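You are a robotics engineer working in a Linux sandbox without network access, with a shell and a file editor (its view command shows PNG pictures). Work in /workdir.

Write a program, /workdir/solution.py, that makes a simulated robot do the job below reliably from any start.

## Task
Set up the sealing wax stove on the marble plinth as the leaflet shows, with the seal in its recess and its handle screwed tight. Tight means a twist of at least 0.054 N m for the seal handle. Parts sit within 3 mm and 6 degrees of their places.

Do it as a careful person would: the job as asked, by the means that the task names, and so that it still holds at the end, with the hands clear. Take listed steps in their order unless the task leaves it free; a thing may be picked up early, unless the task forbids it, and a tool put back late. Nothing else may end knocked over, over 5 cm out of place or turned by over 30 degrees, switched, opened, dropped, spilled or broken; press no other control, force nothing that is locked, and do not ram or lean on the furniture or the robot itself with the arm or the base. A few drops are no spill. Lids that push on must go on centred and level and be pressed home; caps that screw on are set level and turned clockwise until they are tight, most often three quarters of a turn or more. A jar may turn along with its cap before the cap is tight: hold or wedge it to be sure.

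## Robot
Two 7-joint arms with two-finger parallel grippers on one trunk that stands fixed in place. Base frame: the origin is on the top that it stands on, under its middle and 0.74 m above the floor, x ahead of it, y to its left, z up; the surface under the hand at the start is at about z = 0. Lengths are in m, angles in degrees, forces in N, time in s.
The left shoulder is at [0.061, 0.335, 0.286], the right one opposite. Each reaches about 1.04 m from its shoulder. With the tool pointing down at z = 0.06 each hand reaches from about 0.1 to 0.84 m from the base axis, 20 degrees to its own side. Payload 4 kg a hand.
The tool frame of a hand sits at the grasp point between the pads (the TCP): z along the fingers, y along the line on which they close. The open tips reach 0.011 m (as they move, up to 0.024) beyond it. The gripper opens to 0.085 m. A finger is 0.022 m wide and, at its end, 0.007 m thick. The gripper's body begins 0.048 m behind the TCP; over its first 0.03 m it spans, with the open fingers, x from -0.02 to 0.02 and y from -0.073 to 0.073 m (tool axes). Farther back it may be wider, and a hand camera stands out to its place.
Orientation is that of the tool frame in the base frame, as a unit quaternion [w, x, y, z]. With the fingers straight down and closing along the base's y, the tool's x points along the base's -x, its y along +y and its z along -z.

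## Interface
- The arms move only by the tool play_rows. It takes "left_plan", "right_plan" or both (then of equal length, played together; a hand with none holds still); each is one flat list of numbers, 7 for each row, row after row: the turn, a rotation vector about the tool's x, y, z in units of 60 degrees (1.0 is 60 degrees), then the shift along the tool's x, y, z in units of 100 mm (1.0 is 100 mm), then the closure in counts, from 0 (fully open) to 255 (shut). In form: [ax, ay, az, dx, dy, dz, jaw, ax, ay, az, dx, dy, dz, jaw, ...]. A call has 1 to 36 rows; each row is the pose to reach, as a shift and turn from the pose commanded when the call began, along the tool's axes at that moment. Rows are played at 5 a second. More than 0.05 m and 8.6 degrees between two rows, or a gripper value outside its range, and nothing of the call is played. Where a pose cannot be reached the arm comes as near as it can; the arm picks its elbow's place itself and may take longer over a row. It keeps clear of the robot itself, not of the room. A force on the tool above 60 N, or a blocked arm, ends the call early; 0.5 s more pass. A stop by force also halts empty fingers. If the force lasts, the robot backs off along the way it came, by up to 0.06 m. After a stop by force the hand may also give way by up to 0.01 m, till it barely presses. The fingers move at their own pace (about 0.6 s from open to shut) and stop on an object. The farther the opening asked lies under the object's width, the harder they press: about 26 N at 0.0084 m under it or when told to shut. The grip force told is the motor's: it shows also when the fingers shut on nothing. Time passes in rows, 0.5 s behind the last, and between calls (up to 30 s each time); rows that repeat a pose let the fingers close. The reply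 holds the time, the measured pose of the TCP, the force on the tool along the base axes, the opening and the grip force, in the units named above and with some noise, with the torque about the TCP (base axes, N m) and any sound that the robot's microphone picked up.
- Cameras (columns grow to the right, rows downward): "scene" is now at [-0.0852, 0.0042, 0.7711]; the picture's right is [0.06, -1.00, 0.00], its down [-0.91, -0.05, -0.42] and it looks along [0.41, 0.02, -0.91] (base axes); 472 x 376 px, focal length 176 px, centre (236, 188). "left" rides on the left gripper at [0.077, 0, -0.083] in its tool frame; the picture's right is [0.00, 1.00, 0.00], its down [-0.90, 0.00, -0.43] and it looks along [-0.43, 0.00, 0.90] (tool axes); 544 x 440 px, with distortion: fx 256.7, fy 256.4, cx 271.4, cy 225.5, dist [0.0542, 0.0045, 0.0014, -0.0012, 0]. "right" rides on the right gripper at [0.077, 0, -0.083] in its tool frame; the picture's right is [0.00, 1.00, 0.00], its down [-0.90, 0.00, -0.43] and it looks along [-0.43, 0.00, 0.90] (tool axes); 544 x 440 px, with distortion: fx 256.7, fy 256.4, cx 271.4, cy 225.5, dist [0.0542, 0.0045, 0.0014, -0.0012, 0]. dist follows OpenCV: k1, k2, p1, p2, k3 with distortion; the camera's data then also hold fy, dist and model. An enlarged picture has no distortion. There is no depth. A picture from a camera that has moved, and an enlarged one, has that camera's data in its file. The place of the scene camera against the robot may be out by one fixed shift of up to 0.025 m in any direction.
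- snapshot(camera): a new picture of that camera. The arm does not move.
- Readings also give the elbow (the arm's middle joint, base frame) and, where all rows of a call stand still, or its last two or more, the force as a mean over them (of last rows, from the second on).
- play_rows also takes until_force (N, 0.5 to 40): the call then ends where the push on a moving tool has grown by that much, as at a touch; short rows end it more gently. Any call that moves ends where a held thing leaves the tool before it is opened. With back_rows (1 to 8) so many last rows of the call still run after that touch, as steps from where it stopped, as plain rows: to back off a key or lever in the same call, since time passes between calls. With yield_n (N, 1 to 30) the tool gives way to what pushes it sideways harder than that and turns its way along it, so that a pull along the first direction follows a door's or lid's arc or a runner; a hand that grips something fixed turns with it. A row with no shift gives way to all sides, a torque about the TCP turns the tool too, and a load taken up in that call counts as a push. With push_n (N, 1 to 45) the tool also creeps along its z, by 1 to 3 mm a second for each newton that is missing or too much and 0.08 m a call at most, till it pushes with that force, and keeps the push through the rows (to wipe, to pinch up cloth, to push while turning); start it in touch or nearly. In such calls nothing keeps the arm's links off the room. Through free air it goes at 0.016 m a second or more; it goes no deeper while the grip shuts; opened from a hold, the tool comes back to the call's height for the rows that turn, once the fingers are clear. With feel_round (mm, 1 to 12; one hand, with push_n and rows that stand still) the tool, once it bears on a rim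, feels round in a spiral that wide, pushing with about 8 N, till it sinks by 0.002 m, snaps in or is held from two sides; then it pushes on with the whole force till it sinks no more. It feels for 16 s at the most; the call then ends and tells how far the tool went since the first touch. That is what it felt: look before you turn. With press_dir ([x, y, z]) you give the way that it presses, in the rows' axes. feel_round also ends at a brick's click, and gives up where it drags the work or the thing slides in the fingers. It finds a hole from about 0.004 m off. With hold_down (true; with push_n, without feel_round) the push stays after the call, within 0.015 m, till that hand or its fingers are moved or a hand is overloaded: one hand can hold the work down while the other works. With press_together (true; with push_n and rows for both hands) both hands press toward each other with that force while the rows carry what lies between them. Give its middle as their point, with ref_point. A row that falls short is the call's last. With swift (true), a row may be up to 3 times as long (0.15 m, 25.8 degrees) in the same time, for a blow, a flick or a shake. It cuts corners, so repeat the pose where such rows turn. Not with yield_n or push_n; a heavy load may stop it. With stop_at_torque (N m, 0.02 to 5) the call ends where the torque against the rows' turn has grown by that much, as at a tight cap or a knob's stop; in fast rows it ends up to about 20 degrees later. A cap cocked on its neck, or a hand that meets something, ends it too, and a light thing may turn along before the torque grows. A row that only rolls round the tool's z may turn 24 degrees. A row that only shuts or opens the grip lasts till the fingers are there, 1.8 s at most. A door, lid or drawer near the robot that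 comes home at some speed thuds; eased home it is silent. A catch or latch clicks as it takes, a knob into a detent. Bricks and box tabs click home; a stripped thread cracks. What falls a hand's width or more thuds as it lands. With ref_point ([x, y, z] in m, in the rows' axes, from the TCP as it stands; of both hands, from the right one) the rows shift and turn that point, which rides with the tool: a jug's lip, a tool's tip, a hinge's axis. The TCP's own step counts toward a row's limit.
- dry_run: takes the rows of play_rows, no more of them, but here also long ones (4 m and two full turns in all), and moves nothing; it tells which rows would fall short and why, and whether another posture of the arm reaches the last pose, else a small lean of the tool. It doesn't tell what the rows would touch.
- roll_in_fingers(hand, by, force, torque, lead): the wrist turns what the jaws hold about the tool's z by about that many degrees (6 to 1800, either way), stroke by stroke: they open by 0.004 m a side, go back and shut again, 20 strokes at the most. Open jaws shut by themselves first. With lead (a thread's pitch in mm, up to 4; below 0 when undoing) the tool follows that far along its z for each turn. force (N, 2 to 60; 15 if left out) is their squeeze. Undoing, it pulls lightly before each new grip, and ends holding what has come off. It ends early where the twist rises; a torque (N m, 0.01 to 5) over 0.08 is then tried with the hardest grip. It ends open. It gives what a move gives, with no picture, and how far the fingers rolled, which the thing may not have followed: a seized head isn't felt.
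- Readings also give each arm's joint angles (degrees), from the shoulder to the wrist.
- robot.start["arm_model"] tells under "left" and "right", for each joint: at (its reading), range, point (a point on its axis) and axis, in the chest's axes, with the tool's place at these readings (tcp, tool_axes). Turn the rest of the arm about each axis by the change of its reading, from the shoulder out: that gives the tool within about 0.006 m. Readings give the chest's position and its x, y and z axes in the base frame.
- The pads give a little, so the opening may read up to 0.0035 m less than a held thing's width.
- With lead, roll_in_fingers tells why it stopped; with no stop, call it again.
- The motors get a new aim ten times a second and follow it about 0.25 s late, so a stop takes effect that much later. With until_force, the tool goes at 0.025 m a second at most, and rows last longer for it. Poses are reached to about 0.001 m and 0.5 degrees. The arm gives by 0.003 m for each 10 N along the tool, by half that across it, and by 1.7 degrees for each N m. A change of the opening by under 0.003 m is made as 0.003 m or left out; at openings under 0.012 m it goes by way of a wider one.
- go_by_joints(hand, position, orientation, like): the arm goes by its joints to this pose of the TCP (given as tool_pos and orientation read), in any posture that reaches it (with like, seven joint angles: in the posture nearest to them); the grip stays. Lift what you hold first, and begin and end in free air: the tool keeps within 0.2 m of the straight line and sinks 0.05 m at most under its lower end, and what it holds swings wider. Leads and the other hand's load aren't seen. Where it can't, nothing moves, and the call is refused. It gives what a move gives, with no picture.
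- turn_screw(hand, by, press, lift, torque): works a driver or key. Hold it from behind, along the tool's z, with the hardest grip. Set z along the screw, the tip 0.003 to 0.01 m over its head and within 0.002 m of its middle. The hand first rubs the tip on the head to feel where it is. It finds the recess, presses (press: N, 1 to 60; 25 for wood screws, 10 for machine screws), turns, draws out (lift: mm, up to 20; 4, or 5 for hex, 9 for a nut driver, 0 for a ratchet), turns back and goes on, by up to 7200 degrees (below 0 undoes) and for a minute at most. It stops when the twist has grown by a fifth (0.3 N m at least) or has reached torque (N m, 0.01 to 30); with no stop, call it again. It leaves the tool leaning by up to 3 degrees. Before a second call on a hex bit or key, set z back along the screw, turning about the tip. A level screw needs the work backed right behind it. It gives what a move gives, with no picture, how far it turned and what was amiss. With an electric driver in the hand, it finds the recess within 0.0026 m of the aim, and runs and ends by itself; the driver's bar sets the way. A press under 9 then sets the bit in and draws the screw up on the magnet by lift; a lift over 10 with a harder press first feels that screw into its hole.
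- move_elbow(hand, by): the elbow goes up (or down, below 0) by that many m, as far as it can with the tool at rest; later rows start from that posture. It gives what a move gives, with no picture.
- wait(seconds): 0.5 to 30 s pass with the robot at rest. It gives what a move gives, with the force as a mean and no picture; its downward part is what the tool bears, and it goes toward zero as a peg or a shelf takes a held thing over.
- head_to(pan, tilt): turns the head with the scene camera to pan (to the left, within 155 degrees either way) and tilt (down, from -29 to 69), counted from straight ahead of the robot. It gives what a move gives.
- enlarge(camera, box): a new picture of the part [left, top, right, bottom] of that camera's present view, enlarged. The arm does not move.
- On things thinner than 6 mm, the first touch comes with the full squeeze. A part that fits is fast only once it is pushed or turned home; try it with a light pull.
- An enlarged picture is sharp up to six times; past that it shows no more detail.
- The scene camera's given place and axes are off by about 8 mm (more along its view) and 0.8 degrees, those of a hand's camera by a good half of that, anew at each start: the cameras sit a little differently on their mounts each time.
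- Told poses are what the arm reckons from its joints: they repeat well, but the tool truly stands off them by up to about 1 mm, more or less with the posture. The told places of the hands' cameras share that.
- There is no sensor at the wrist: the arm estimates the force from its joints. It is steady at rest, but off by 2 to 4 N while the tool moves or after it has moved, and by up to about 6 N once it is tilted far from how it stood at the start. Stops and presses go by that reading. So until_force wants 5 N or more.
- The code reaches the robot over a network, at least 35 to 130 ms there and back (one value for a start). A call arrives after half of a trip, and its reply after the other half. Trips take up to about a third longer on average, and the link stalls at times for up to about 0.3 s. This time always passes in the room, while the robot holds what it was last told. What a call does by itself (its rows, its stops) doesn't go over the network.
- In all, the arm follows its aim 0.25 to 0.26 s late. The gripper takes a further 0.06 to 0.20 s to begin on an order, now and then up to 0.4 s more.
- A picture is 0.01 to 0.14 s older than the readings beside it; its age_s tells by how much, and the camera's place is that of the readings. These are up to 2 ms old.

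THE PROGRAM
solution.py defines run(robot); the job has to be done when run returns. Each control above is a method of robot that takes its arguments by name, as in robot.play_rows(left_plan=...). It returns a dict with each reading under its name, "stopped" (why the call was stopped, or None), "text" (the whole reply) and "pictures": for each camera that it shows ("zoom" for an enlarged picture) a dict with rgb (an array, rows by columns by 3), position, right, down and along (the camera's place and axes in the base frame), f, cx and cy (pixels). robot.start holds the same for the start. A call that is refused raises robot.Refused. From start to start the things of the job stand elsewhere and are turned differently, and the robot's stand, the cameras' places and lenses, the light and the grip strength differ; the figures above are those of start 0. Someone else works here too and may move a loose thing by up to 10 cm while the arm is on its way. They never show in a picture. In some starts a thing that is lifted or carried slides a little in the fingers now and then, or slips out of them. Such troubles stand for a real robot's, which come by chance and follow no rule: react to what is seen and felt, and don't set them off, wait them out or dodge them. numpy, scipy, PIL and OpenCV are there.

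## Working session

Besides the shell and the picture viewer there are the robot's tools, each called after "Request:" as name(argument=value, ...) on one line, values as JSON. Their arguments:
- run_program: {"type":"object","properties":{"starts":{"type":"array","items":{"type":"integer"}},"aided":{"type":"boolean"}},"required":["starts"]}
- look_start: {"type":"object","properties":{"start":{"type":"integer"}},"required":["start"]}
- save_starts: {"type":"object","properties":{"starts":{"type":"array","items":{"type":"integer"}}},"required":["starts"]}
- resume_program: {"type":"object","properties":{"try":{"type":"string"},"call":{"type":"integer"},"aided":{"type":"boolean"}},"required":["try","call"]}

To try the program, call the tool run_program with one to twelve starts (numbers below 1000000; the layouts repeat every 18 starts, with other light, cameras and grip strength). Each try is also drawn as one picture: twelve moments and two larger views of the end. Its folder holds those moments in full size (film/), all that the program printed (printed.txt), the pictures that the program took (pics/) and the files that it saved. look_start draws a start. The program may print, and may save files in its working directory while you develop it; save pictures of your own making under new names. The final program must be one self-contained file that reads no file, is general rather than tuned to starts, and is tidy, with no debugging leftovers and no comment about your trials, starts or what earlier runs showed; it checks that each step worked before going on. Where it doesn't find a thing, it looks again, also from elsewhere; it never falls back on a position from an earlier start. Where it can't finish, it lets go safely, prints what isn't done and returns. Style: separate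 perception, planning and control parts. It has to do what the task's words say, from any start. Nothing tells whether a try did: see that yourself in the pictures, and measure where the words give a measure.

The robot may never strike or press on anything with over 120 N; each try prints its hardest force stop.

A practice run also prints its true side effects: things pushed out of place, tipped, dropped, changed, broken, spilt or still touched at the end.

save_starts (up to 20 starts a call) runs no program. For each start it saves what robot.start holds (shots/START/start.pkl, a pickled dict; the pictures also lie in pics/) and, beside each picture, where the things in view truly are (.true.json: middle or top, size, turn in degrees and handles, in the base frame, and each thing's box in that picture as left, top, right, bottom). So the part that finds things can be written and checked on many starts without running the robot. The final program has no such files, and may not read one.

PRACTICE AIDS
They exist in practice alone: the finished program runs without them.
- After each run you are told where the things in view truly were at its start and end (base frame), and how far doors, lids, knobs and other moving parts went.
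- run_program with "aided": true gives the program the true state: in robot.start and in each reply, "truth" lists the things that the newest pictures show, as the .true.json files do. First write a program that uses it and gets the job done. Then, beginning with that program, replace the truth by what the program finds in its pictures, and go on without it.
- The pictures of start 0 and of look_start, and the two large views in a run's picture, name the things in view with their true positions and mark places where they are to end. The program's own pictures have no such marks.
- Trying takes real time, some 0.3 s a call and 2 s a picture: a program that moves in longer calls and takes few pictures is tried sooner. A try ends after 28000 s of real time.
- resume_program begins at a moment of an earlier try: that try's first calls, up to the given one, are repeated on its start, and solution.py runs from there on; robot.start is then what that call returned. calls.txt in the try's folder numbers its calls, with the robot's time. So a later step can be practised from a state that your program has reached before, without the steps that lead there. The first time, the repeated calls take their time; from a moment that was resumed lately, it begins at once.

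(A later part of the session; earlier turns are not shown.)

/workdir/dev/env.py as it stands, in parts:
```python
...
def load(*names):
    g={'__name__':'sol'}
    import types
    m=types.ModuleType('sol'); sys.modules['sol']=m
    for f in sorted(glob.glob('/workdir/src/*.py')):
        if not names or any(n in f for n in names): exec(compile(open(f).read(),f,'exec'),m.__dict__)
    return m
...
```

```bash
cd /workdir && cat dev/hooks.py; cat dev/build.py; cat dev/tr.sh; cat dev/kin0.py; cat dev/rec.py; cat dev/t8.py; cat dev/env.py; cat dev/par.sh; ls runs
```

```text
# ---------------------------------------------------------------- development hooks
import pickle as _pickle, time as _time, traceback as _tb
_LOG, _TRACE, _ST = [], [], dict(depth=0, t=0.0, truth=[], fits=[], pics=0)
_NAMES = {'plinth': 'marble plinth', 'pillar': 'brass pillar', 'plate': 'stove plate', 'spoon': 'melting spoon', 'seal head': 'square seal head'}
_SHORT_ROLL = __SHORT_ROLL__
_ONLY = __ONLY__
def _say(text):
    _TRACE.append(f"{_ST['t']:6.1f} c{len(_LOG):<3d} p{_ST['pics']:<3d}" + ' ' * _ST['depth'] + text)
def _r(v, n=1): return str([round(float(x), n) for x in np.ravel(v)]).replace(' ', '')
class _Recorder:
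    def __init__(s, robot): s._r, s.start, s.Refused = robot, robot.start, robot.Refused
    def __getattr__(s, name):
        def call(**kw):
            if name == 'roll_in_fingers' and _SHORT_ROLL: kw['by'] = 100
            try: r = getattr(s._r, name)(**kw)
            except s.Refused as e:
                _LOG.append((name, kw, str(e))); _say(f'REFUSED {name} {e}'); raise
            k = dict(r)
            if k.get('pictures'): k['pictures'] = {n: {a: b for a, b in p.items() if a != 'rgb'} for n, p in k['pictures'].items()}
            _ST['pics'] += name == 'enlarge'
            _LOG.append((name, kw, k)); _ST['t'] = r.get('time_s', _ST['t']); _ST['truth'] = r.get('truth', _ST['truth'])
            if name == 'dry_run' and 'every row is in reach' not in r: _say('DRY ' + r['text'][:230].replace('\n', ' '))
            if r.get('stopped') and 'changed by as much' not in r['stopped']: _say(f"STOP {name} {r['stopped'][:150]}")
            for key in r:
                if 'sound' in key or 'heard' in key: _say(f'SOUND {key} {r[key]}')
            if name == 'roll_in_fingers': _say(f"rolled {r.get('fingers rolled')} strokes {r.get('strokes')}")
            if name == 'move_elbow': _say(f"elbow {kw}")
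            return r
        return call
def _truth(thing):
    c = [t for t in _ST['truth'] if t['name'] == _NAMES.get(thing.shape.name, thing.shape.name)]
    if not c: return ''
    t = min(c, key=lambda t: length(np.array(t['centre']) - thing.middle))
    return f" err{_r((thing.middle - t['centre']) / MM)} tilt {angle_between(thing.pose[:3, 2], Z):.0f}/{t['tilt']}"
def _delta(shape, a, b):
    return f"d{_r((carry(b, shape.middle) - carry(a, shape.middle)) / MM)} r{_r(rotation_vector(b @ inverse(a)))}"
def _name(a): return a.shape.name if isinstance(a, Thing) else a.side if isinstance(a, Arm) else None
def _wrap(cls, name, after=None, before=None, enter=False):
    f = getattr(cls, name)
    def g(self, *a, **k):
        head = name + '(' + ','.join(filter(None, map(_name, a))) + ')'
        pre = before(self, *a, **k) if before else None
        if enter: _say(head)
        _ST['depth'] += enter; t0 = _time.process_time()
        try: r = f(self, *a, **k)
        except Trouble as e:
            if not getattr(e, 'told', 0): _say(f'{head} TROUBLE {e}'); e.told = 1
            raise
        finally: _ST['depth'] -= enter
        if after: _say(f'{head} {after(self, r, pre, *a, **k)}' + (f' cpu{_time.process_time() - t0:.1f}' if _time.process_time() - t0 > 1.5 else ''))
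        return r
    setattr(cls, name, g)
_fit, _calibrate = fit, calibrate
def fit(*a, **k):
    r = _fit(*a, **k); _ST['fits'] = _ST['fits'][-3:] + [r]; return r
def calibrate(*a):
    r = _calibrate(*a); d = inverse(CAMERA_MOUNT) @ r[0]; _say(f'calibrate {_r(d[:3, 3] / MM)} {_r(rotation_vector(d), 2)} {r[1]:.2f}'); return r
def _pd(side, T):
    p = posture(side, T); return f"{_r(T[:3, 3] / MM, 0)} lean{lean_of(T):.0f} d{p.stretch:.2f} f{p.forward:.0f} b{p.bend:.0f} r{p.roll:.0f}"
_wrap(Scene, 'find_board', lambda s, r, p, *a: f'{r:.2f} {_r(s.board.pose[:3, 3] / MM)}')
_wrap(Watcher, 'accept', lambda s, r, p, th, found, views: f"{'ok' if r else 'NO'} s{_r(found.support, 2)} " + (_delta(th.shape, p, found.pose) if p is not None else _r(carry(found.pose, th.shape.middle) / MM)) + _truth(Thing(th.shape, found.pose)),
      lambda s, th, *a: th.pose.copy() if th in s.scene.things else None)
_wrap(Watcher, 'sight_load', lambda s, r, p, arm, *a, **k: f"s{_r([f.support[0] for f in _ST['fits'][-2:]], 2)} {_delta(arm.load.shape, p, arm.load.pose)} loose {_delta(arm.load.shape, p, _ST['fits'][-1].pose)} gap{arm.gap / MM:.1f}" + _truth(arm.load), lambda s, arm, *a, **k: arm.load.pose.copy())
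_wrap(Watcher, 'is_seated', lambda s, r, p, part: f"{'ok' if r else 'NO'} s{_r(_ST['fits'][-1].support, 2)} {_delta(part.shape, s.plinth.pose @ p, _ST['fits'][-1].pose)}" + _truth(part), lambda s, part: s.seated[part])
_wrap(Watcher, 'handle_height', lambda s, r, p, part: f"{r / MM:.1f} s{_r(_ST['fits'][-1].support, 2)}" + _truth(part))
_wrap(Arms, 'travel', lambda s, r, p, arm, target, *a, **k: f"{'ok' if r else 'NO'} {_pd(arm.side, target)} q{_r(arm.reading('joint angles'), 0)}")
_wrap(Arm, 'creep', lambda s, r, p, via, target, *a: f"{'ok' if r else 'NO'} left{_r((s.pose - target)[:3, 3] / MM)}")
_wrap(Arm, 'feel_way_in', lambda s, r, p: f"went{_r((s.pose - p)[:3, 3] / MM)}", lambda s: s.pose)
for _n in ('search', 'identify', 'locate'): _wrap(Watcher, _n, enter=True)
for _n in ('install', 'fetch', 'insert', 'set_down', 'screw_in', 'withdraw'): _wrap(Builder, _n, enter=True)
if _SHORT_ROLL:
    Builder.is_done = lambda s, part: s.watcher.is_seated(part)
if _ONLY:
    def _build(s):
        s.watcher.survey(list(s.steps))
        for part, place in s.steps.items():
            if part.shape.name.split()[-1] in _ONLY: s.install(part, place)
    Builder.build = _build
_run = run
def run(robot):
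    start = {k: v for k, v in robot.start.items() if k != 'pictures'}
    try: _run(_Recorder(robot))
    except Exception: _say(_tb.format_exc()); print(_tb.format_exc()[-600:])
    finally:
        _say(f'END cpu {_time.process_time():.0f}')
        if type(robot).__name__ != 'Replay':
            _pickle.dump((start, _LOG), open('log.pkl', 'wb')); open('trace.txt', 'w').write('\n'.join(_TRACE) + '\n')
import sys,glob
mode=sys.argv[1] if len(sys.argv)>1 else 'dev'
s=''.join(open(f).read() for f in sorted(glob.glob('/workdir/src/*.py')))
if mode!='final': s+=open('/workdir/dev/hooks.py').read().replace('__SHORT_ROLL__',str(mode=='short')).replace('__ONLY__',repr(sys.argv[2:]))
open('/workdir/solution.py','w').write(s); compile(s,'solution.py','exec'); print(mode,len(s.splitlines()),'lines')
# dev/tr.sh RUN [from_time [to_time]]: compact trace
awk -v a=${2:-0} -v b=${3:-9999} '$1>=a && $1<=b' /workdir/runs/$1/trace.txt | grep -v "calibrate\|  *fetch([a-z ]*)$\|locate([a-z, ]*)$\|insert([a-z]*)$\|identify([a-z ]*)$" | sed -E 's/\.0([],])/\1/g; s/-0([],])/0\1/g; s/ +/ /g; s/ q\[.*//; s/ loose d/ L/; s/seal //g' | cut -c1-${W:-190}
def rodr(a,t):
    K=np.array([[0,-a[2],a[1]],[a[2],0,-a[0]],[-a[1],a[0],0]])
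    return np.eye(3)+np.sin(t)[:,None,None]*K+(1-np.cos(t))[:,None,None]*(K@K)
class Chain:
    def __init__(s,start,side):
        m=start['arm_model'][side]; c=np.array(start['chest position'])
        s.q0=np.radians(m['at']); s.lim=np.radians(m['range']); s.pt=np.array(m['point'])+c
        s.ax=np.array(m['axis']); s.ax/=np.linalg.norm(s.ax,axis=1)[:,None]
        s.tcp=np.array(m['tcp'])+c; s.R0=Rot.from_matrix(np.array(m['tool_axes']).T).as_matrix()
    def fk(s,q):
        n=len(q); R=np.tile(np.eye(3),(n,1,1)); t=np.zeros((n,3)); P=[];A=[]
        for i in range(7):
            P.append(R@s.pt[i]+t); A.append(R@s.ax[i])
            R=R@rodr(s.ax[i],q[:,i]-s.q0[i]); t=P[-1]-R@s.pt[i]
        return R@s.tcp+t,R@s.R0,np.stack(P,1),np.stack(A,1)
    def ik(s,p,R,q,it=40):
        q=q.copy()
        for k in range(it):
            pp,RR,P,A=s.fk(q)
            e=np.hstack([p-pp,0.3*Rot.from_matrix(R@RR.transpose(0,2,1)).as_rotvec()])
            J=np.concatenate([np.cross(A,pp[:,None]-P),0.3*A],2).transpose(0,2,1)
            dq=(J.transpose(0,2,1)@np.linalg.solve(J@J.transpose(0,2,1)+1e-3*np.eye(6),e[...,None]))[...,0]
            dq*=np.minimum(1,0.6/(np.abs(dq).max(1,keepdims=True)+1e-9))
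            q+=dq
            q[:,::2]=(q[:,::2]+np.pi)%(2*np.pi)-np.pi
        ok=(np.linalg.norm(e,axis=1)<1e-3)
        marg=np.degrees(np.minimum(q-s.lim[:,0],s.lim[:,1]-q).min(1))
        return q,ok,marg,P
def goto(A,p,R,verbose=True):
    ch=Chain(A.r.start,A.side); rng=np.random.default_rng(0)
    cur=np.radians(A.last[A.side+'_joint angles'])
    seeds=cur+rng.normal(size=(150,7))*np.array([.8,.3,.8,.2,1,.5,2])
    q,ok,marg,P=ch.ik(np.array(p),R,seeds)
    cost=np.abs(q-cur).max(1)*10-np.minimum(marg,25)*2-P[:,3,2]*150+np.where(ok&(marg>2),0,1e6)
    i=np.argmin(cost)
    if cost[i]>1e5: print('no ik',p); return False
    try:
        t=A.last['time_s']
        A.last=A.r.go_by_joints(hand=A.side,position=[float(x) for x in p],orientation=R2q(R),like=[float(x) for x in np.degrees(q[i])])
        A.cmd=None
        if verbose: print('goto',np.round(np.degrees(q[i])),A.last[A.side+'_joint angles'],np.round(A.p-p,4),A.last['stopped'],round(A.last['time_s']-t,1))
        return True
    except A.r.Refused as e:
        print('refused',e); return False
def lookpose(tgt,dist,yaw,tilt,side=0):
    R=Rz(yaw)@Rx(side)@Ry(25.4-tilt)@DOWN; al=R@np.array([-0.43,0,0.903])
    return np.array(tgt)-al*dist-R@np.array([0.077,0,-0.083]),R
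LOG=[]
def shoot(A,half,name,c=(271,225)):
    st=A.r.wait(seconds=0.5); A.last=st
    r=A.r.enlarge(camera=A.side,box=[c[0]-half,c[1]-half*0.81,c[0]+half,c[1]+half*0.81])
    LOG.append(dict(name=name,side=A.side,pic=r['pictures']['zoom'],st={k:v for k,v in st.items() if k not in('pictures','text')}))
def look(A,tgt,dist,yaw,tilt,half,name,side=0):
    p,R=lookpose(tgt,dist,yaw,tilt,side)
    if goto(A,p+[0,0,0.06],R):
        A.move(p,R); shoot(A,half,name); A.move(p+[0,0,0.06],R)

def rep(A,tag):
    s=A.last; h=A.side
    print(tag,s['time_s'],s[h+'_tool_pos'],'F',s[h+'_ft_force'],'T',s[h+'_torque'],'gap',s[h+'_finger_gap'],s[h+'_grip_force'],(s['stopped'] or '')[:90],[ (k,v) for k,v in s.items() if k not in A.r.start and 'allow' not in k and 'stopped' not in k and 'mean' not in k])
def jaw(w): return float(np.clip(255*(1-w/0.0855),0,255))
def truth(A,name,cam=None):
    t=[t for t in A.r.wait(seconds=0.5)['truth'] if t['name']==name]
    print('   ',[(x['centre'],x['yaw'],x['tilt'],x['foot_top_z']) for x in t]); return t[0] if t else None
def back(pic,u,z):
    d=pic['along']+pic['right']*(u[0]-pic['cx'])/pic['f']+pic['down']*(u[1]-pic['cy'])/pic['f']
    return pic['position']+d*(z-pic['position'][2])/d[2]
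"""views recorded in a try of the hooked program, with truth"""
from env import *
NAMES={PLINTH:'marble plinth',PLATE:'stove plate',TEA_LIGHT:'tea light',SPOON:'melting spoon',HANDLE:'seal handle',HEAD:'square seal head',PILLAR:'brass pillar'}
def shots(run):
    start,log=pickle.load(open(f'/workdir/runs/{run}/log.pkl','rb')); fs=sorted(glob.glob(f'/workdir/runs/{run}/pics/*_zoom.png')); out=[None]; st=dict(start)
    for n,kw,r in log:
        if isinstance(r,str): continue
        st.update(r)
        if n=='enlarge':
            side=kw['camera']; out.append(dict(side=side,box=kw['box'],pic=dict(r['pictures']['zoom'],rgb=cv2.imread(fs[len(out)-1])[...,::-1].copy()),tool=toolpose(st,side),gap=st[side+'_finger_gap'],truth=st.get('truth',[]),t=st['time_s']))
    return out
def views(run):
    P=shots(run); cams={}
    for side in ('left','right'):
        E=[p for p in P[1:7] if p['side']==side]; cam=Camera(CAMERA_MOUNT,board_blue(E[1]['pic']['rgb']))
        cam.mount,_=max((calibrate(E[k]['pic'],cam,E[k]['gap']) for k in (0,2)),key=lambda c:c[1]); cams[side]=cam
    class L:
        def __getitem__(s,k): p=P[k]; return View(p['pic'],cams[p['side']],p['tool'],p['gap'])
    return P,L()
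def wide(run):
    if run.startswith('012'):
        d,V=setup(int(run.split('start')[1])); return V['wide'],{n:t for n,t in d['truth'].items()}
    P,V=views(run); return [V[3],V[5]],{t['name']:t for p in P[1:20] for t in p['truth']}
from env import *
SH={v.name:v for v in vars(S).values() if isinstance(v,Shape)}
def load_scene(s):
    b,th=pickle.load(open(f'/workdir/dev/scene{s}.pkl','rb')); sc=Scene(); sc.board=Thing(BOARD,b); [sc.record(Thing(SH[n],p),p,[]) for n,p in th]; return sc
def seats(P):
    return [(TEA_LIGHT,P@at(RING_X,0,24))]+[(PILLAR,P@at(RING_X+x,y,15)) for x,y in CORNERS]+[(PLATE,P@at(RING_X,0,72)),(SPOON,P@at(RING_X,0,80)),(HEAD,P@at(RECESS_X,0,18)),(HANDLE,P@at(RECESS_X,0,41))]
def pd(side,T):
    p=posture(side,T); return f"lean{lean_of(T):.0f} d{p.stretch:.2f} f{p.forward:.0f} b{p.bend:.0f} r{p.roll:.0f}"
if __name__=='__main__':
  for s in [int(a) for a in sys.argv[1:]]:
    sc=load_scene(s); P=[t for t in sc.things if t.shape is PLINTH][0].pose; done=[]
    tools={'left':shift([0.39,0.15,0.34])@turn(X,180),'right':shift([0.39,-0.19,0.34])@turn(X,180)}
    print(s)
    for shape,seat in seats(P):
        th=[t for t in sc.things if t.shape is shape and t not in done][0]; done.append(th)
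        for k in range(4):
            t0=time.time(); tr=next(transfers(sc,th,seat_goals(shape,seat),tools),None); kind='seat'
            if tr is None: tr=next(transfers(sc,th,staging_goals(sc,th),tools),None); kind='stage'
            if tr is None: print('   ',shape.name,'NO PLAN',time.time()-t0); break
            pick,put=th.pose@tr.grip.pose,tr.goal@tr.grip.pose; t1=time.time()
            O=obstacles(sc,th); c=[crowding(O,T,tr.grip.width) for T in (pick,put)]
            r=next(routes(tr.side,raised(pick,0.045),raised(put,0.04),posture(tr.side,pick).roll,O,tr.grip.width,carry(inverse(tr.grip.pose),shape.skin[::4])),None); r0=next(routes(tr.side,tools[tr.side],pick@STAND_OFF,posture(tr.side,tools[tr.side]).roll,obstacles(sc),tr.grip.width+9,np.zeros((0,3))),None)
            odd=kind!='seat' or max(c)>0.9 or max(strain(tr.side,pick),strain(tr.side,put))>0.9 or r is None or r0 is None or t1-t0>1.5
            if odd: print(f"   {shape.name[-6:]:6} {kind} t{angle_between(th.pose[:3,2],Z):.0f}>{angle_between(tr.goal[:3,2],Z):.0f} {tr.side[0]} w{tr.grip.width} | {pd(tr.side,pick)} | {pd(tr.side,put)} | c{np.array(c)} rows {r0 and len(r0)} {r and len(r)} {t1-t0:.1f}s {time.time()-t1:.1f}s")
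            th.pose=tr.goal; tools[tr.side]=put@STAND_OFF
            if kind=='seat': break
            ax,ti=aligning(th.pose[:3,2],Z)
            if ti<40: th.pose=turn_about(th.middle,ax,ti)@th.pose; th.pose=raised(th.pose,BOARD_TOP-th.bottom)
import sys,pickle,cv2,numpy as np,glob,time
sys.path.insert(0,'/workdir/dev')
from show import *
def load(*names):
    g={'__name__':'sol'}
    import types
    m=types.ModuleType('sol'); sys.modules['sol']=m
    for f in sorted(glob.glob('/workdir/src/*.py')):
        if not names or any(n in f for n in names): exec(compile(open(f).read(),f,'exec'),m.__dict__)
    return m
S=load()
globals().update({k:v for k,v in S.__dict__.items() if not k.startswith('__')})
def toolpose(st,side):
    q=st[side+'_orientation']; T=shift(st[side+'_tool_pos']); T[:3,:3]=Rotation.from_quat([*q[1:],q[0]]).as_matrix(); return T
def toldcam(p):
    T=shift(p['position']); T[:3,:3]=np.array([p['right'],p['down'],p['along']]).T; return T
def draw(view,items,zoom=1,others=()):
    im=np.clip(view.rgb[...,::-1],0,255).astype(np.uint8); im=cv2.resize(im,None,fx=zoom,fy=zoom,interpolation=cv2.INTER_CUBIC)
    for shape,pose in items:
        e=view.edges(shape,pose,others)
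        for u,o in zip(e.pixels,e.outline): cv2.circle(im,tuple(np.round(((u+0.5)*zoom-0.5)*16).astype(int).tolist()),18,(0,255,0) if o else (0,0,255),-1,cv2.LINE_AA,4)
    return im
np.set_printoptions(precision=2,suppress=True,linewidth=200)
STARTS=[0,1,2,3,5,6,7,10,11,12,13,14]
def data(s): return pickle.load(open(f'/workdir/runs/012_start{s}/log.pkl','rb'))

def setup(s):
    d=data(s); V={}
    for side in ('left','right'):
        E=[e for e in d['log'] if e['side']==side]
        cam=Camera(CAMERA_MOUNT,board_blue(E[0]['pic']['rgb']))
        cam.mount,q=calibrate(E[1]['pic'],cam,E[1]['st'][side+'_finger_gap'])
        for e in E: V.setdefault(e['name'],[]).append(View(e['pic'],cam,toolpose(e['st'],side),e['st'][side+'_finger_gap']))
    return d,V
# dev/par.sh script args...: splits the args over two processes
export OMP_NUM_THREADS=1 OPENBLAS_NUM_THREADS=1
s=$1; shift; a=(); b=(); i=0; for x in "$@"; do if ((i++ % 2)); then b+=($x); else a+=($x); fi; done
(python /workdir/dev/$s ${a[@]} > /tmp/a.txt 2>&1 & python /workdir/dev/$s ${b[@]} > /tmp/b.txt 2>&1; wait); cat /tmp/a.txt /tmp/b.txt
002_start0
003_start0
004_start11
005_start11
006_start12
006_start13
006_start15
006_start16
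006_start17
006_start2
007_start4
008_start1
008_start4
008_start9
010_start22
010_start40
010_start58
011_start58
012_start0
012_start1
012_start10
012_start11
012_start12
012_start13
012_start14
012_start2
012_start3
012_start5
012_start6
012_start7
013_start0
013_start1
014_start0
014_start11
014_start12
014_start14
015_start23
015_start24
015_start31
015_start33
```

```bash
cd /workdir && cat > /tmp/k.py <<'E'
import pickle,numpy as np
np.set_printoptions(precision=4,suppress=True,linewidth=200)
start,log=pickle.load(open('/workdir/runs/015_start24/log.pkl','rb'))
for s in ('left','right'):
    m=start['arm_model'][s]
    print(s,{k:np.array(v) for k,v in m.items()})
print([k for k in start])
print(start['chest position'])
E
python /tmp/k.py; grep -l go_by_joints runs/*/calls.txt | head -30; cat dev/u3.py
```

```text
left {'at': array([  22.78,   24.54,   39.98,   88.05,  -16.15,   73.34, -160.73]), 'range': array([[-175.,  175.],
       [-126.,  126.],
       [-175.,  175.],
       [   2.,  145.],
       [-175.,  175.],
       [-117.,  117.],
       [-175.,  175.]]), 'point': array([[ 0.06  ,  0.33  , -0.1283],
       [ 0.0621,  0.335 ,  0.    ],
       [ 0.1451,  0.307 ,  0.1914],
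       [ 0.2272,  0.2672,  0.3811],
       [ 0.4172,  0.3273,  0.3195],
       [ 0.513 ,  0.3607,  0.2891],
       [ 0.5129,  0.3606,  0.1217]]), 'axis': array([[ 0.    ,  0.    , -1.    ],
       [ 0.3872,  0.922 ,  0.    ],
       [ 0.3829, -0.1608,  0.9097],
       [-0.2422,  0.9328,  0.2668],
       [ 0.904 ,  0.3168, -0.2872],
       [-0.3307,  0.9438,  0.0004],
       [-0.0006,  0.0003, -1.    ]]), 'slides': array([False, False, False, False, False, False, False]), 'tcp': array([ 0.5129,  0.3606, -0.0204]), 'tool_axes': array([[-1.    , -0.0007,  0.0006],
       [-0.0007,  1.    ,  0.0003],
       [-0.0006,  0.0003, -1.    ]])}
right {'at': array([  0.93,  22.48, -39.9 ,  84.91,  14.53,  77.86, 138.28]), 'range': array([[-175.,  175.],
       [-126.,  126.],
       [-175.,  175.],
       [   2.,  145.],
       [-175.,  175.],
       [-117.,  117.],
       [-175.,  175.]]), 'point': array([[ 0.06  , -0.33  , -0.1283],
       [ 0.0601, -0.3354,  0.    ],
       [ 0.1406, -0.3404,  0.1944],
       [ 0.2172, -0.3343,  0.3904],
       [ 0.3654, -0.1938,  0.3481],
       [ 0.4425, -0.1247,  0.3259],
       [ 0.4424, -0.1246,  0.1584]]), 'axis': array([[ 0.    ,  0.    ,  1.    ],
       [-0.0163,  0.9999,  0.    ],
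       [-0.3823, -0.0062, -0.924 ],
       [-0.6052,  0.7574,  0.2453],
       [-0.7295, -0.6509,  0.2102],
       [-0.6658,  0.7461, -0.0001],
       [-0.0002,  0.    ,  1.    ]]), 'slides': array([False, False, False, False, False, False, False]), 'tcp': array([ 0.4425, -0.1246,  0.0164]), 'tool_axes': array([[-1.    , -0.0005, -0.0002],
       [-0.0005,  1.    ,  0.    ],
       [ 0.0002,  0.    , -1.    ]])}
['stopped', 'text', 'time_s', 'left_tool_pos', 'left_orientation', 'left_ft_force', 'left_torque', 'left_finger_gap', 'left_grip_force', 'left_joint angles', 'left_elbow', 'right_tool_pos', 'right_orientation', 'right_ft_force', 'right_torque', 'right_finger_gap', 'right_grip_force', 'right_joint angles', 'right_elbow', 'chest position', 'chest axes', 'head pan, tilt', 'truth', 'arm_model']
[-0.0, 0.0, 0.2856]
runs/005_start11/calls.txt
runs/008_start1/calls.txt
runs/008_start4/calls.txt
runs/008_start9/calls.txt
runs/010_start22/calls.txt
runs/010_start40/calls.txt
runs/010_start58/calls.txt
runs/011_start58/calls.txt
from rec import *
for run in sys.argv[1:]:
    P=shots(run)
    for k in (1,2):
        p=P[k]; w=P[3 if p['side']=='left' else 5]; cam=Camera(CAMERA_MOUNT,board_blue(w['pic']['rgb']))
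        view=View(p['pic'],cam,np.eye(4)); shape=Shape('pads',pads(p['gap'])); out=[]
        for depth in range(-20,21,4):
            g=shift(depth*MM*view.pose[:3,2]); s=view.slide(shape,g,10*MM)[0]
            f=fit(shape,g,[view],(10,10,10,.5,.5,.5),10*MM); d=inverse(CAMERA_MOUNT)@inverse(f.pose)@CAMERA_MOUNT
            out.append(f'{d[2,3]/MM:5.1f}:{f.support[0]:.2f}/{s:.2f}')
        print(run[4:],p['side'][0],f"{p['gap']:.4f} f{p['pic']['f']:.0f}",' '.join(out))
```

```bash
cd /workdir && W=170 bash dev/tr.sh 015_start24 | head -120
```

```text
 5.4 c4 p2 travel(right) ok [386,-210,357] lean7 d0.54 f10 b90 r-19
 10.6 c6 p2 travel(left) ok [386,160,357] lean7 d0.55 f12 b90 r-26
 12.8 c12 p6 find_board() 0.50 [339.2,-65.4,-0.1]
 12.8 c13 p7 accept(plinth) ok s[0.75] [373.9,-87.6,25.4] err[-1.1,-0.6,-0.6] tilt 0/0
 12.8 c14 p8 accept(plate) ok s[0.66] [360.4,95.5,27] err[0.4,0.5,0] tilt 0/0
 12.8 c15 p9 accept(tea light) ok s[0.85] [426.6,10.7,19.1] err[0.6,0.7,0.1] tilt 0/0
 12.8 c16 p10 accept(spoon) ok s[0.59] [318.2,-386,19.2] err[-0.8,-1,0.2] tilt 10/9
 12.8 c17 p11 accept(handle) ok s[0.61] [157.5,-144.4,12.9] err[-1.5,-0.4,-0.1] tilt 84/84
 12.8 c18 p12 accept(head) ok s[0.65] [186.8,-70.7,20.2] err[-1.2,-0.7,1.2] tilt 34/35
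 12.8 c18 p12 install(head)
 29.3 c20 p12 travel(left) ok [300,580,220] lean0 d0.42 f11 b57 r16
 32.0 c22 p12 travel(right) ok [178,-50,107] lean14 d0.39 f26 b47 r-62
 33.0 c24 p13 accept(head) ok s[0.63,0.69] d[0.7,0.6,-0.4] r[1.9,-0.1,-1.7] err[-0.5,-0.1,0.8] tilt 34/35
 39.4 c25 p13 creep() ok left[-0.3,-0.1,0.6]
 40.8 c27 p14 sight_load(right) s[0.59,0.6] d[-0.1,0.1,0.2] r[-0.2,0.1,-0.3] L[-0.8,-0.7,-1.3] r[-0.3,1.8,-1.4] gap24.0 err[-0.6,0.1,0.9] tilt 34/34
 42.1 c28 p14 STOP play_rows stopped in row 2 (right hand): the held thing left the tool; the commanded pose is now the measured one
 42.1 c28 p14 search(head)
 44.3 c30 p14 travel(right) ok [355,-70,327] lean7 d0.55 f16 b85 r-38
 45.9 c33 p16 accept(head) ok s[0.59] [159.5,8.6,13.4] err[-2.5,-0.4,-0.6] tilt 0/0
 50.5 c35 p16 travel(right) ok [159,9,103] lean0 d0.38 f25 b35 r-11
 51.5 c37 p17 accept(head) ok s[0.58,0.63] d[2.1,-0.5,-0.1] r[0,0,0] err[-0.4,-0.9,-0.6] tilt 0/0
 57.2 c38 p17 creep() ok left[-0.2,0.2,-0.2]
 58.6 c40 p18 sight_load(right) s[0.63,0.64] d[-0.1,-0.1,-0.2] r[0.5,-0.3,-0.1] L[-0.2,-0.1,0.2] r[3.1,-1,-0.5] gap24.0 err[-0.5,-1,-0.8] tilt 1/0
 61.4 c43 p18 STOP play_rows stopped in row 6 (right hand): the held thing left the tool; the commanded pose is now the measured one
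 61.4 c43 p18 travel(right) TROUBLE it is no longer in the fingers
 61.4 c43 p18 search(head)
 64.2 c45 p18 travel(right) ok [392,-39,303] lean12 d0.51 f13 b66 r-51
 66.5 c49 p21 accept(head) ok s[0.55] [292.5,-11.1,24.4] err[-1.5,-0.1,-0.6] tilt 0/0
 72.6 c51 p21 travel(right) ok [293,-11,114] lean0 d0.42 f27 b41 r-113
 73.6 c53 p22 accept(head) ok s[0.56,0.57] d[1,0.8,-0.2] r[0.1,0,0] err[-0.5,0.7,-0.8] tilt 0/0
 80.8 c54 p22 creep() ok left[-0.1,0.6,-0.3]
 82.2 c56 p23 sight_load(right) s[0.49,0.52] d[0.1,0.2,-0.2] r[0.3,0.2,-0.1] L[-0.5,1.1,-1.8] r[0.1,-0.5,-0.5] gap24.0 err[-0.4,0.9,-1] tilt 0/0
 83.4 c57 p23 STOP play_rows stopped in row 2 (right hand): the held thing left the tool; the commanded pose is now the measured one
 83.4 c57 p23 search(head)
 85.8 c59 p23 travel(right) ok [331,-10,303] lean12 d0.50 f12 b67 r-62
 87.3 c62 p25 accept(head) ok s[0.49] [301.9,-3.1,24.5] err[-0.1,-1.1,-0.5] tilt 0/0
 93.0 c64 p25 travel(right) ok [302,-3,114] lean0 d0.43 f28 b42 r13
 94.0 c66 p26 accept(head) ok s[0.5,0.74] d[0.3,-0.3,-0.1] r[0,0,0.2] err[0.1,-1.4,-0.7] tilt 0/0
 100.6 c67 p26 creep() ok left[-0.1,-0.1,0.5]
 102.0 c69 p27 sight_load(right) s[0.69,0.69] d[-0.1,0.2,0.1] r[-0.5,0.3,0.1] L[-0.1,0.3,0.3] r[-0.9,0.5,0.1] gap24.0 err[0,-1.2,-0.6] tilt 1/0
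 104.5 c72 p27 travel(right) ok [426,-87,97] lean1 d0.45 f33 b42 r58
 105.5 c74 p28 sight_load(right) s[0.65,0.61] d[0,0,0] r[0,0,0] L[0.1,0.8,1.9] r[3.6,-0.3,0] gap24.0 err[0.3,-0.4,0.1] tilt 0/1
 105.5 c74 p28 accept(plinth) ok s[0.82] d[1.3,0.3,0.1] r[0,0,0] err[0.2,-0.3,-0.5] tilt 0/0
 107.7 c75 p28 creep() ok left[-0.8,0.3,-0.9]
 108.6 c77 p29 sight_load(right) s[0.64,0.63] d[0,0.1,-0.1] r[0,0,0] L[-0.1,0.5,1.4] r[4.1,1,-0.1] gap24.0 err[-0.2,-1.1,-1] tilt 0/1
 108.6 c77 p29 accept(plinth) ok s[0.81] d[-0.2,-0.2,-0.3] r[-0.1,0,0] err[0,-0.5,-0.8] tilt 0/0
 111.9 c78 p29 creep() ok left[0.3,0,3.2]
 115.2 c82 p30 accept(plinth) ok s[0.77] d[0.1,0.5,0.4] r[0,0,0.1] err[0.1,0,-0.5] tilt 0/0
 115.2 c82 p30 is_seated(head) ok s[0.59] d[0.4,-0.4,0] r[2.4,0,0.4] err[0.1,-0.3,-0.4] tilt 0/0
 115.2 c82 p30 install(handle)
 120.0 c84 p30 travel(right) ok [300,-580,220] lean0 d0.42 f11 b57 r16
 126.2 c86 p30 travel(left) ok [191,-175,100] lean20 d0.63 f53 b80 r-25
 127.1 c88 p31 accept(handle) ok s[0.61,0.48] d[1.6,0.7,-0.2] r[0.2,-0.7,0.1] err[0.1,0.3,-0.3] tilt 84/84
 132.2 c89 p31 creep() ok left[0.4,0,-0.5]
 133.6 c91 p32 sight_load(left) s[0.51,0.53] d[0.1,0.4,-0.1] r[0.2,0.2,0.1] L[-0.7,1.2,-0.9] r[0.7,0.8,0.1] gap28.5 err[0.3,0.7,-0.4] tilt 84/84
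 134.7 c92 p32 set_down(left)
 143.6 c95 p32 travel(left) ok [243,-187,107] lean64 d0.35 f50 b61 r-4
 144.5 c97 p33 sight_load(left) s[0.48,0.51] d[0,-0.1,0.1] r[0.1,0,0] L[-0.1,-0.8,-1.1] r[0.9,-0.1,0] gap28.5 err[0.2,-0.6,0] tilt 0/1
 146.9 c98 p33 creep() ok left[-0.5,0,-0.3]
 149.6 c99 p33 creep() ok left[-0.2,-0.1,8]
 152.7 c103 p34 accept(handle) ok s[0.56] d[0.5,0.7,0] r[0.8,0.7,-72.7] err[-0.5,0,-0.4] tilt 1/0
 157.0 c105 p34 travel(left) ok [240,-205,152] lean0 d0.60 f43 b65 r12
 158.7 c107 p35 accept(handle) ok s[0.54,0.55] d[0.4,0.2,0] r[-0.8,-0.2,0] err[-0.2,0.1,-0.4] tilt 0/0
 163.7 c108 p35 creep() ok left[0.1,0.5,0.7]
 164.8 c110 p36 sight_load(left) s[0.52,0.53] d[0.1,0.4,0] r[-0.2,0.1,0] L[0.1,0.8,-0.4] r[-0.6,0.2,0] gap28.5 err[-0.1,0.5,-0.4] tilt 1/0
 178.0 c115 p36 elbow {'hand': 'left', 'by': 0.1518845594775921}
 178.0 c115 p36 travel(left) ok [427,-86,159] lean1 d0.59 f41 b65 r25
 178.9 c117 p37 sight_load(left) s[0.18,0.51] d[-0.7,-0.1,1.6] r[-1.8,3.4,-0.1] L[-0.7,-0.1,1.6] r[-1.8,3.4,-0.1] gap28.5 err[0.6,0.4,-0.1] tilt 4/4
 178.9 c117 p37 accept(plinth) ok s[0.7] d[0.3,-0.4,-0.5] r[0,0,0] err[0.4,-0.3,-0.9] tilt 0/0
 181.2 c118 p37 creep() ok left[-0.5,0.7,-0.8]
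 182.2 c120 p38 sight_load(left) s[0.45,0.5] d[0,-0.1,-0.1] r[0.1,0,0] L[-0.1,-0.1,-0.5] r[0.8,0,0] gap28.5 err[0,-0.1,0] tilt 0/1
 182.2 c120 p38 accept(plinth) ok s[0.59] d[-0.3,0.3,0.3] r[0,0,-0.1] err[0.1,-0.1,-0.6] tilt 0/0
 184.8 c121 p38 creep() ok left[0.4,-0.9,3.9]
 184.8 c121 p38 screw_in(left)
 257.1 c122 p38 rolled 890.0 strokes 6
 260.4 c126 p39 accept(plinth) ok s[0.67] d[0.1,0,0] r[0,0,0] err[0.2,-0.1,-0.7] tilt 0/0
 260.4 c126 p39 is_seated(handle) ok s[0.61] d[0,1.1,0.6] r[-1.1,-0.2,0] err[0,-0.5,-2.6] tilt 0/0
 263.6 c129 p39 elbow {'hand': 'left', 'by': 0.10494307305252948}
 263.6 c129 p39 travel(left) ok [427,-86,188] lean0 d0.60 f39 b69 r10
 264.6 c131 p40 accept(plinth) ok s[0.71] d[0.6,0.1,-0.2] r[0,0,0.1] err[0.8,0,-0.8] tilt 0/0
 268.5 c132 p40 creep() ok left[-0.5,0,-0.2]
 269.9 c134 p41 sight_load(left) s[0.48,0.53] d[-1.2,1.5,0.4] r[-1.1,-0.6,0] L[-0.7,0.4,2.1] r[-0.8,-0.3,0] gap28.8 err[-0.6,1.2,-2.4] tilt 1/0
 269.9 c134 p41 screw_in(left)
 331.9 c135 p41 STOP roll_in_fingers the twist at the wrist rose to the torque asked for
 331.9 c135 p41 rolled 553.0 strokes 6
 334.9 c139 p42 accept(plinth) ok s[0.76] d[-0.5,0.5,-0.1] r[0.1,0,0.1] err[0.3,0.5,-0.9] tilt 0/0
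 334.9 c139 p42 is_seated(handle) ok s[0.54] d[0,-0.9,-0.4] r[0.8,0,0] err[0.1,0.3,-0.8] tilt 0/0
 338.3 c142 p42 elbow {'hand': 'left', 'by': 0.054872195048477956}
 338.3 c142 p42 travel(left) ok [427,-21,181] lean25 d0.46 f27 b41 r-98
 339.7 c144 p43 accept(plinth) ok s[0.82] d[-0.2,-0.1,0.1] r[0.1,0,0] err[0.1,0.4,-0.8] tilt 0/0
 339.7 c144 p43 handle_height(handle) 0.6 s[0.55] err[0,0.1,-0.8] tilt 0/0
 339.7 c144 p43 withdraw()
 346.9 c147 p43 elbow {'hand': 'left', 'by': 0.12276919936909558}
 346.9 c147 p43 travel(left) ok [300,580,220] lean0 d0.42 f11 b57 r16
 346.9 c147 p43 END cpu 42
```

```bash
cd /workdir && cat > /tmp/k.py <<'E'
import pickle,numpy as np
for run in ('015_start24','015_start33','015_start31','015_start23','013_start0','013_start1'):
    start,log=pickle.load(open(f'/workdir/runs/{run}/log.pkl','rb'))
    print(run); out=[]
    for i,(n,kw,r) in enumerate(log):
        if isinstance(r,str) or n!='play_rows': continue
        s='left' if 'left_plan' in kw else 'right'
        if kw[s+'_plan'][6]>254 and 22<r[s+'_finger_gap']*1000<26 or 'left the tool' in (r['stopped'] or ''):
            out.append(f"c{i+1} n{len(kw[s+'_plan'])//7} g{r[s+'_finger_gap']*1000:.1f} F{r[s+'_grip_force']} z{r[s+'_tool_pos'][2]*1000:.0f}"+(' LOST '+str(r.get('heard')) if 'left the tool' in (r['stopped'] or '') else ''))
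    print('  ',' | '.join(out))
E
python /tmp/k.py; W=170 bash dev/tr.sh 015_start33 | head -40
```

```text
015_start24
   c26 n2 g24.0 F34.6 z40 | c28 n2 g0.0 F27.7 z85 LOST None | c39 n2 g24.0 F34.6 z32 | c41 n2 g24.0 F34.8 z78 | c43 n8 g0.0 F27.8 z91 LOST None | c55 n2 g24.0 F34.8 z43 | c57 n2 g0.0 F25.5 z89 LOST None | c68 n2 g24.0 F34.8 z44 | c70 n2 g24.0 F35.2 z89 | c72 n4 g24.0 F34.8 z96 | c73 n2 g24.0 F34.6 z96 | c75 n5 g24.0 F34.7 z74 | c76 n2 g24.0 F35.2 z74 | c78 n10 g24.0 F34.8 z62
015_start33
   c31 n2 g24.1 F44.9 z34 | c33 n2 g24.1 F44.9 z79 | c35 n14 g0.0 F35.9 z136 LOST thud | c52 n2 g24.1 F44.8 z41 | c54 n2 g24.1 F45.1 z86 | c56 n21 g24.1 F45.1 z74 | c58 n2 g24.1 F44.4 z74 | c60 n5 g24.1 F44.9 z48 | c61 n11 g24.1 F44.2 z35
015_start31
   c28 n2 g23.9 F33.7 z32 | c30 n2 g23.9 F34.0 z76 | c32 n36 g23.9 F33.7 z74 | c33 n18 g23.9 F33.8 z92 | c35 n36 g23.9 F34.2 z76 | c36 n8 g23.9 F33.3 z73 | c38 n2 g23.9 F34.0 z73 | c40 n5 g23.9 F34.0 z45 | c41 n10 g23.9 F33.5 z37 | c55 n2 g23.9 F33.9 z44 | c57 n2 g23.9 F34.1 z90 | c59 n4 g23.9 F33.8 z96 | c60 n2 g23.9 F34.0 z96 | c62 n5 g23.9 F33.7 z74 | c63 n2 g23.9 F33.7 z75 | c65 n10 g23.9 F33.6 z62
015_start23
   c26 n2 g23.9 F42.0 z33 | c28 n2 g23.9 F41.8 z78 | c30 n6 g23.9 F42.0 z97 | c31 n2 g23.9 F41.8 z96 | c33 n5 g23.9 F42.3 z75 | c34 n2 g23.9 F41.9 z75 | c36 n10 g23.9 F41.9 z67 | c37 n5 g23.9 F42.1 z66 | c38 n3 g23.9 F42.2 z62
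 5.5 c4 p2 travel(right) ok [386,-210,357] lean7 d0.54 f10 b90 r-19
 10.8 c6 p2 travel(left) ok [386,160,357] lean7 d0.55 f12 b90 r-26
 13.0 c12 p6 find_board() 0.48 [342.3,-64.2,0]
 13.0 c13 p7 accept(plinth) ok s[0.6] [277.5,-66.5,25.4] err[2.5,-0.5,-0.6] tilt 0/0
 13.0 c14 p8 accept(plate) ok s[0.69] [358.4,97.8,26.9] err[-1.6,2.8,-0.1] tilt 0/0
 13.0 c15 p9 accept(tea light) ok s[0.83] [428.3,-18,18.8] err[-0.7,4,-0.2] tilt 0/0
 13.0 c16 p10 accept(spoon) ok s[0.69] [472.9,-371.4,15.2] err[2.9,-0.4,0.2] tilt 18/17
 13.0 c21 p15 accept(handle) ok s[0.56] [158.9,-348.8,13] err[3.9,0.2,0] tilt 84/85
 13.0 c23 p17 accept(head) ok s[0.59] [165.7,-292.2,10.1] err[3.7,5.8,-0.9] tilt 125/126
 13.0 c23 p17 install(head)
 35.0 c25 p17 travel(right) ok [300,-580,220] lean0 d0.42 f11 b57 r16
 39.4 c27 p17 travel(left) ok [183,-292,103] lean10 d0.66 f57 b73 r-74
 41.1 c29 p18 accept(head) ok s[0.72] d[-6,-4.8,-0.2] r[0,0,2.7] err[-2.3,1,-1.1] tilt 125/126
 46.4 c30 p18 creep() ok left[-0.5,0.4,-0.1]
 47.6 c32 p19 sight_load(left) s[0.62,0.85] d[-0.4,0.2,-1.2] r[0.6,-4.1,0.6] L[-0.4,0.2,-1.2] r[0.6,-4.1,0.6] gap24.1 err[-2.7,0.3,-2.3] tilt 129/126
 48.8 c33 p19 set_down(left)
 52.2 c35 p19 STOP play_rows stopped in row 13 (left hand): the held thing left the tool; the commanded pose is now the measured one
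 52.2 c35 p19 SOUND heard thud
 52.2 c35 p19 travel(left) TROUBLE it is no longer in the fingers
 52.2 c35 p19 search(head)
 58.4 c37 p19 travel(left) ok [300,580,220] lean0 d0.42 f11 b57 r16
 62.0 c39 p19 travel(right) ok [441,-204,303] lean12 d0.47 f6 b61 r-25
 63.7 c44 p23 accept(head) ok s[0.44] [384.9,-233.8,23] err[2.9,0.2,0] tilt 90/90
 70.4 c46 p23 travel(right) ok [300,-580,220] lean0 d0.42 f11 b57 r16
 76.1 c48 p23 travel(left) ok [416,-185,94] lean40 d0.58 f54 b58 r-64
 77.5 c50 p24 accept(head) ok s[0.43,0.68] d[-4.1,-1.1,0.3] r[0,0.2,0.7] err[-1.2,-0.9,0.4] tilt 90/90
 83.2 c51 p24 creep() ok left[0,0.1,0.6]
 84.4 c53 p25 sight_load(left) s[0.52,0.55] d[-1.1,-1.6,-0.1] r[-0.1,0.4,-0.1] L[-3.6,-5.4,-1.3] r[6.4,-3.4,-0.2] gap24.1 err[-2.3,-2.6,0.2] tilt 90/90
 85.5 c54 p25 set_down(left)
 93.3 c57 p25 elbow {'hand': 'left', 'by': 0.07383074463574613}
 93.3 c57 p25 travel(left) ok [404,-186,74] lean50 d0.45 f50 b39 r-31
 94.3 c59 p26 sight_load(left) s[0.55,0.59] d[0,0.1,0] r[0,0,0] L[0,-1.7,-6.2] r[-7.9,0.4,0] gap24.1 err[-0.2,0.7,-4.2] tilt 0/1
 96.5 c60 p26 creep() ok left[0.3,-0.1,0.3]
 99.3 c61 p26 creep() ok left[0.3,-0.5,3.8]
 102.8 c65 p27 accept(head) ok s[0.56] d[0.5,1.3,3.9] r[0.2,-0.1,-0.1] err[0.5,2.5,-0.8] tilt 0/0
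 102.8 c66 p27 DRY left hand would fall short: row 29, 30, 31 (row 29: joint 5, 7 at its end (1 is at the shoulder); short by 0.009 m and 3.0 degrees; another posture of 
 102.8 c67 p27 DRY left hand would fall short: row 31, 32, 33 (row 31: joint 5, 7 at its end (1 is at the shoulder); short by 0.01 m and 5.0 degrees; another posture of t
 102.8 c68 p27 DRY left hand would fall short: row 31, 32, 33 (row 31: joint 5, 7 at its end (1 is at the shoulder); short by 0.03 m and 5.0 degrees; another posture of t
 102.8 c69 p27 DRY left hand would fall short: row 31, 32, 33 (row 31: joint 5, 7 at its end (1 is at the shoulder); short by 0.009 m and 3.0 degrees; another posture of 
 102.8 c69 p27 travel(left) NO [300,580,220] lean0 d0.42 f11 b57 r16Traceback (most recent call last):
  File "/tmp/k.py", line 3, in <module>
    start,log=pickle.load(open(f'/workdir/runs/{run}/log.pkl','rb'))
                          ~~~~^^^^^^^^^^^^^^^^^^^^^^^^^^^^^^^^^^^^^
FileNotFoundError: [Errno 2] No such file or directory: '/workdir/runs/013_start0/log.pkl'
```

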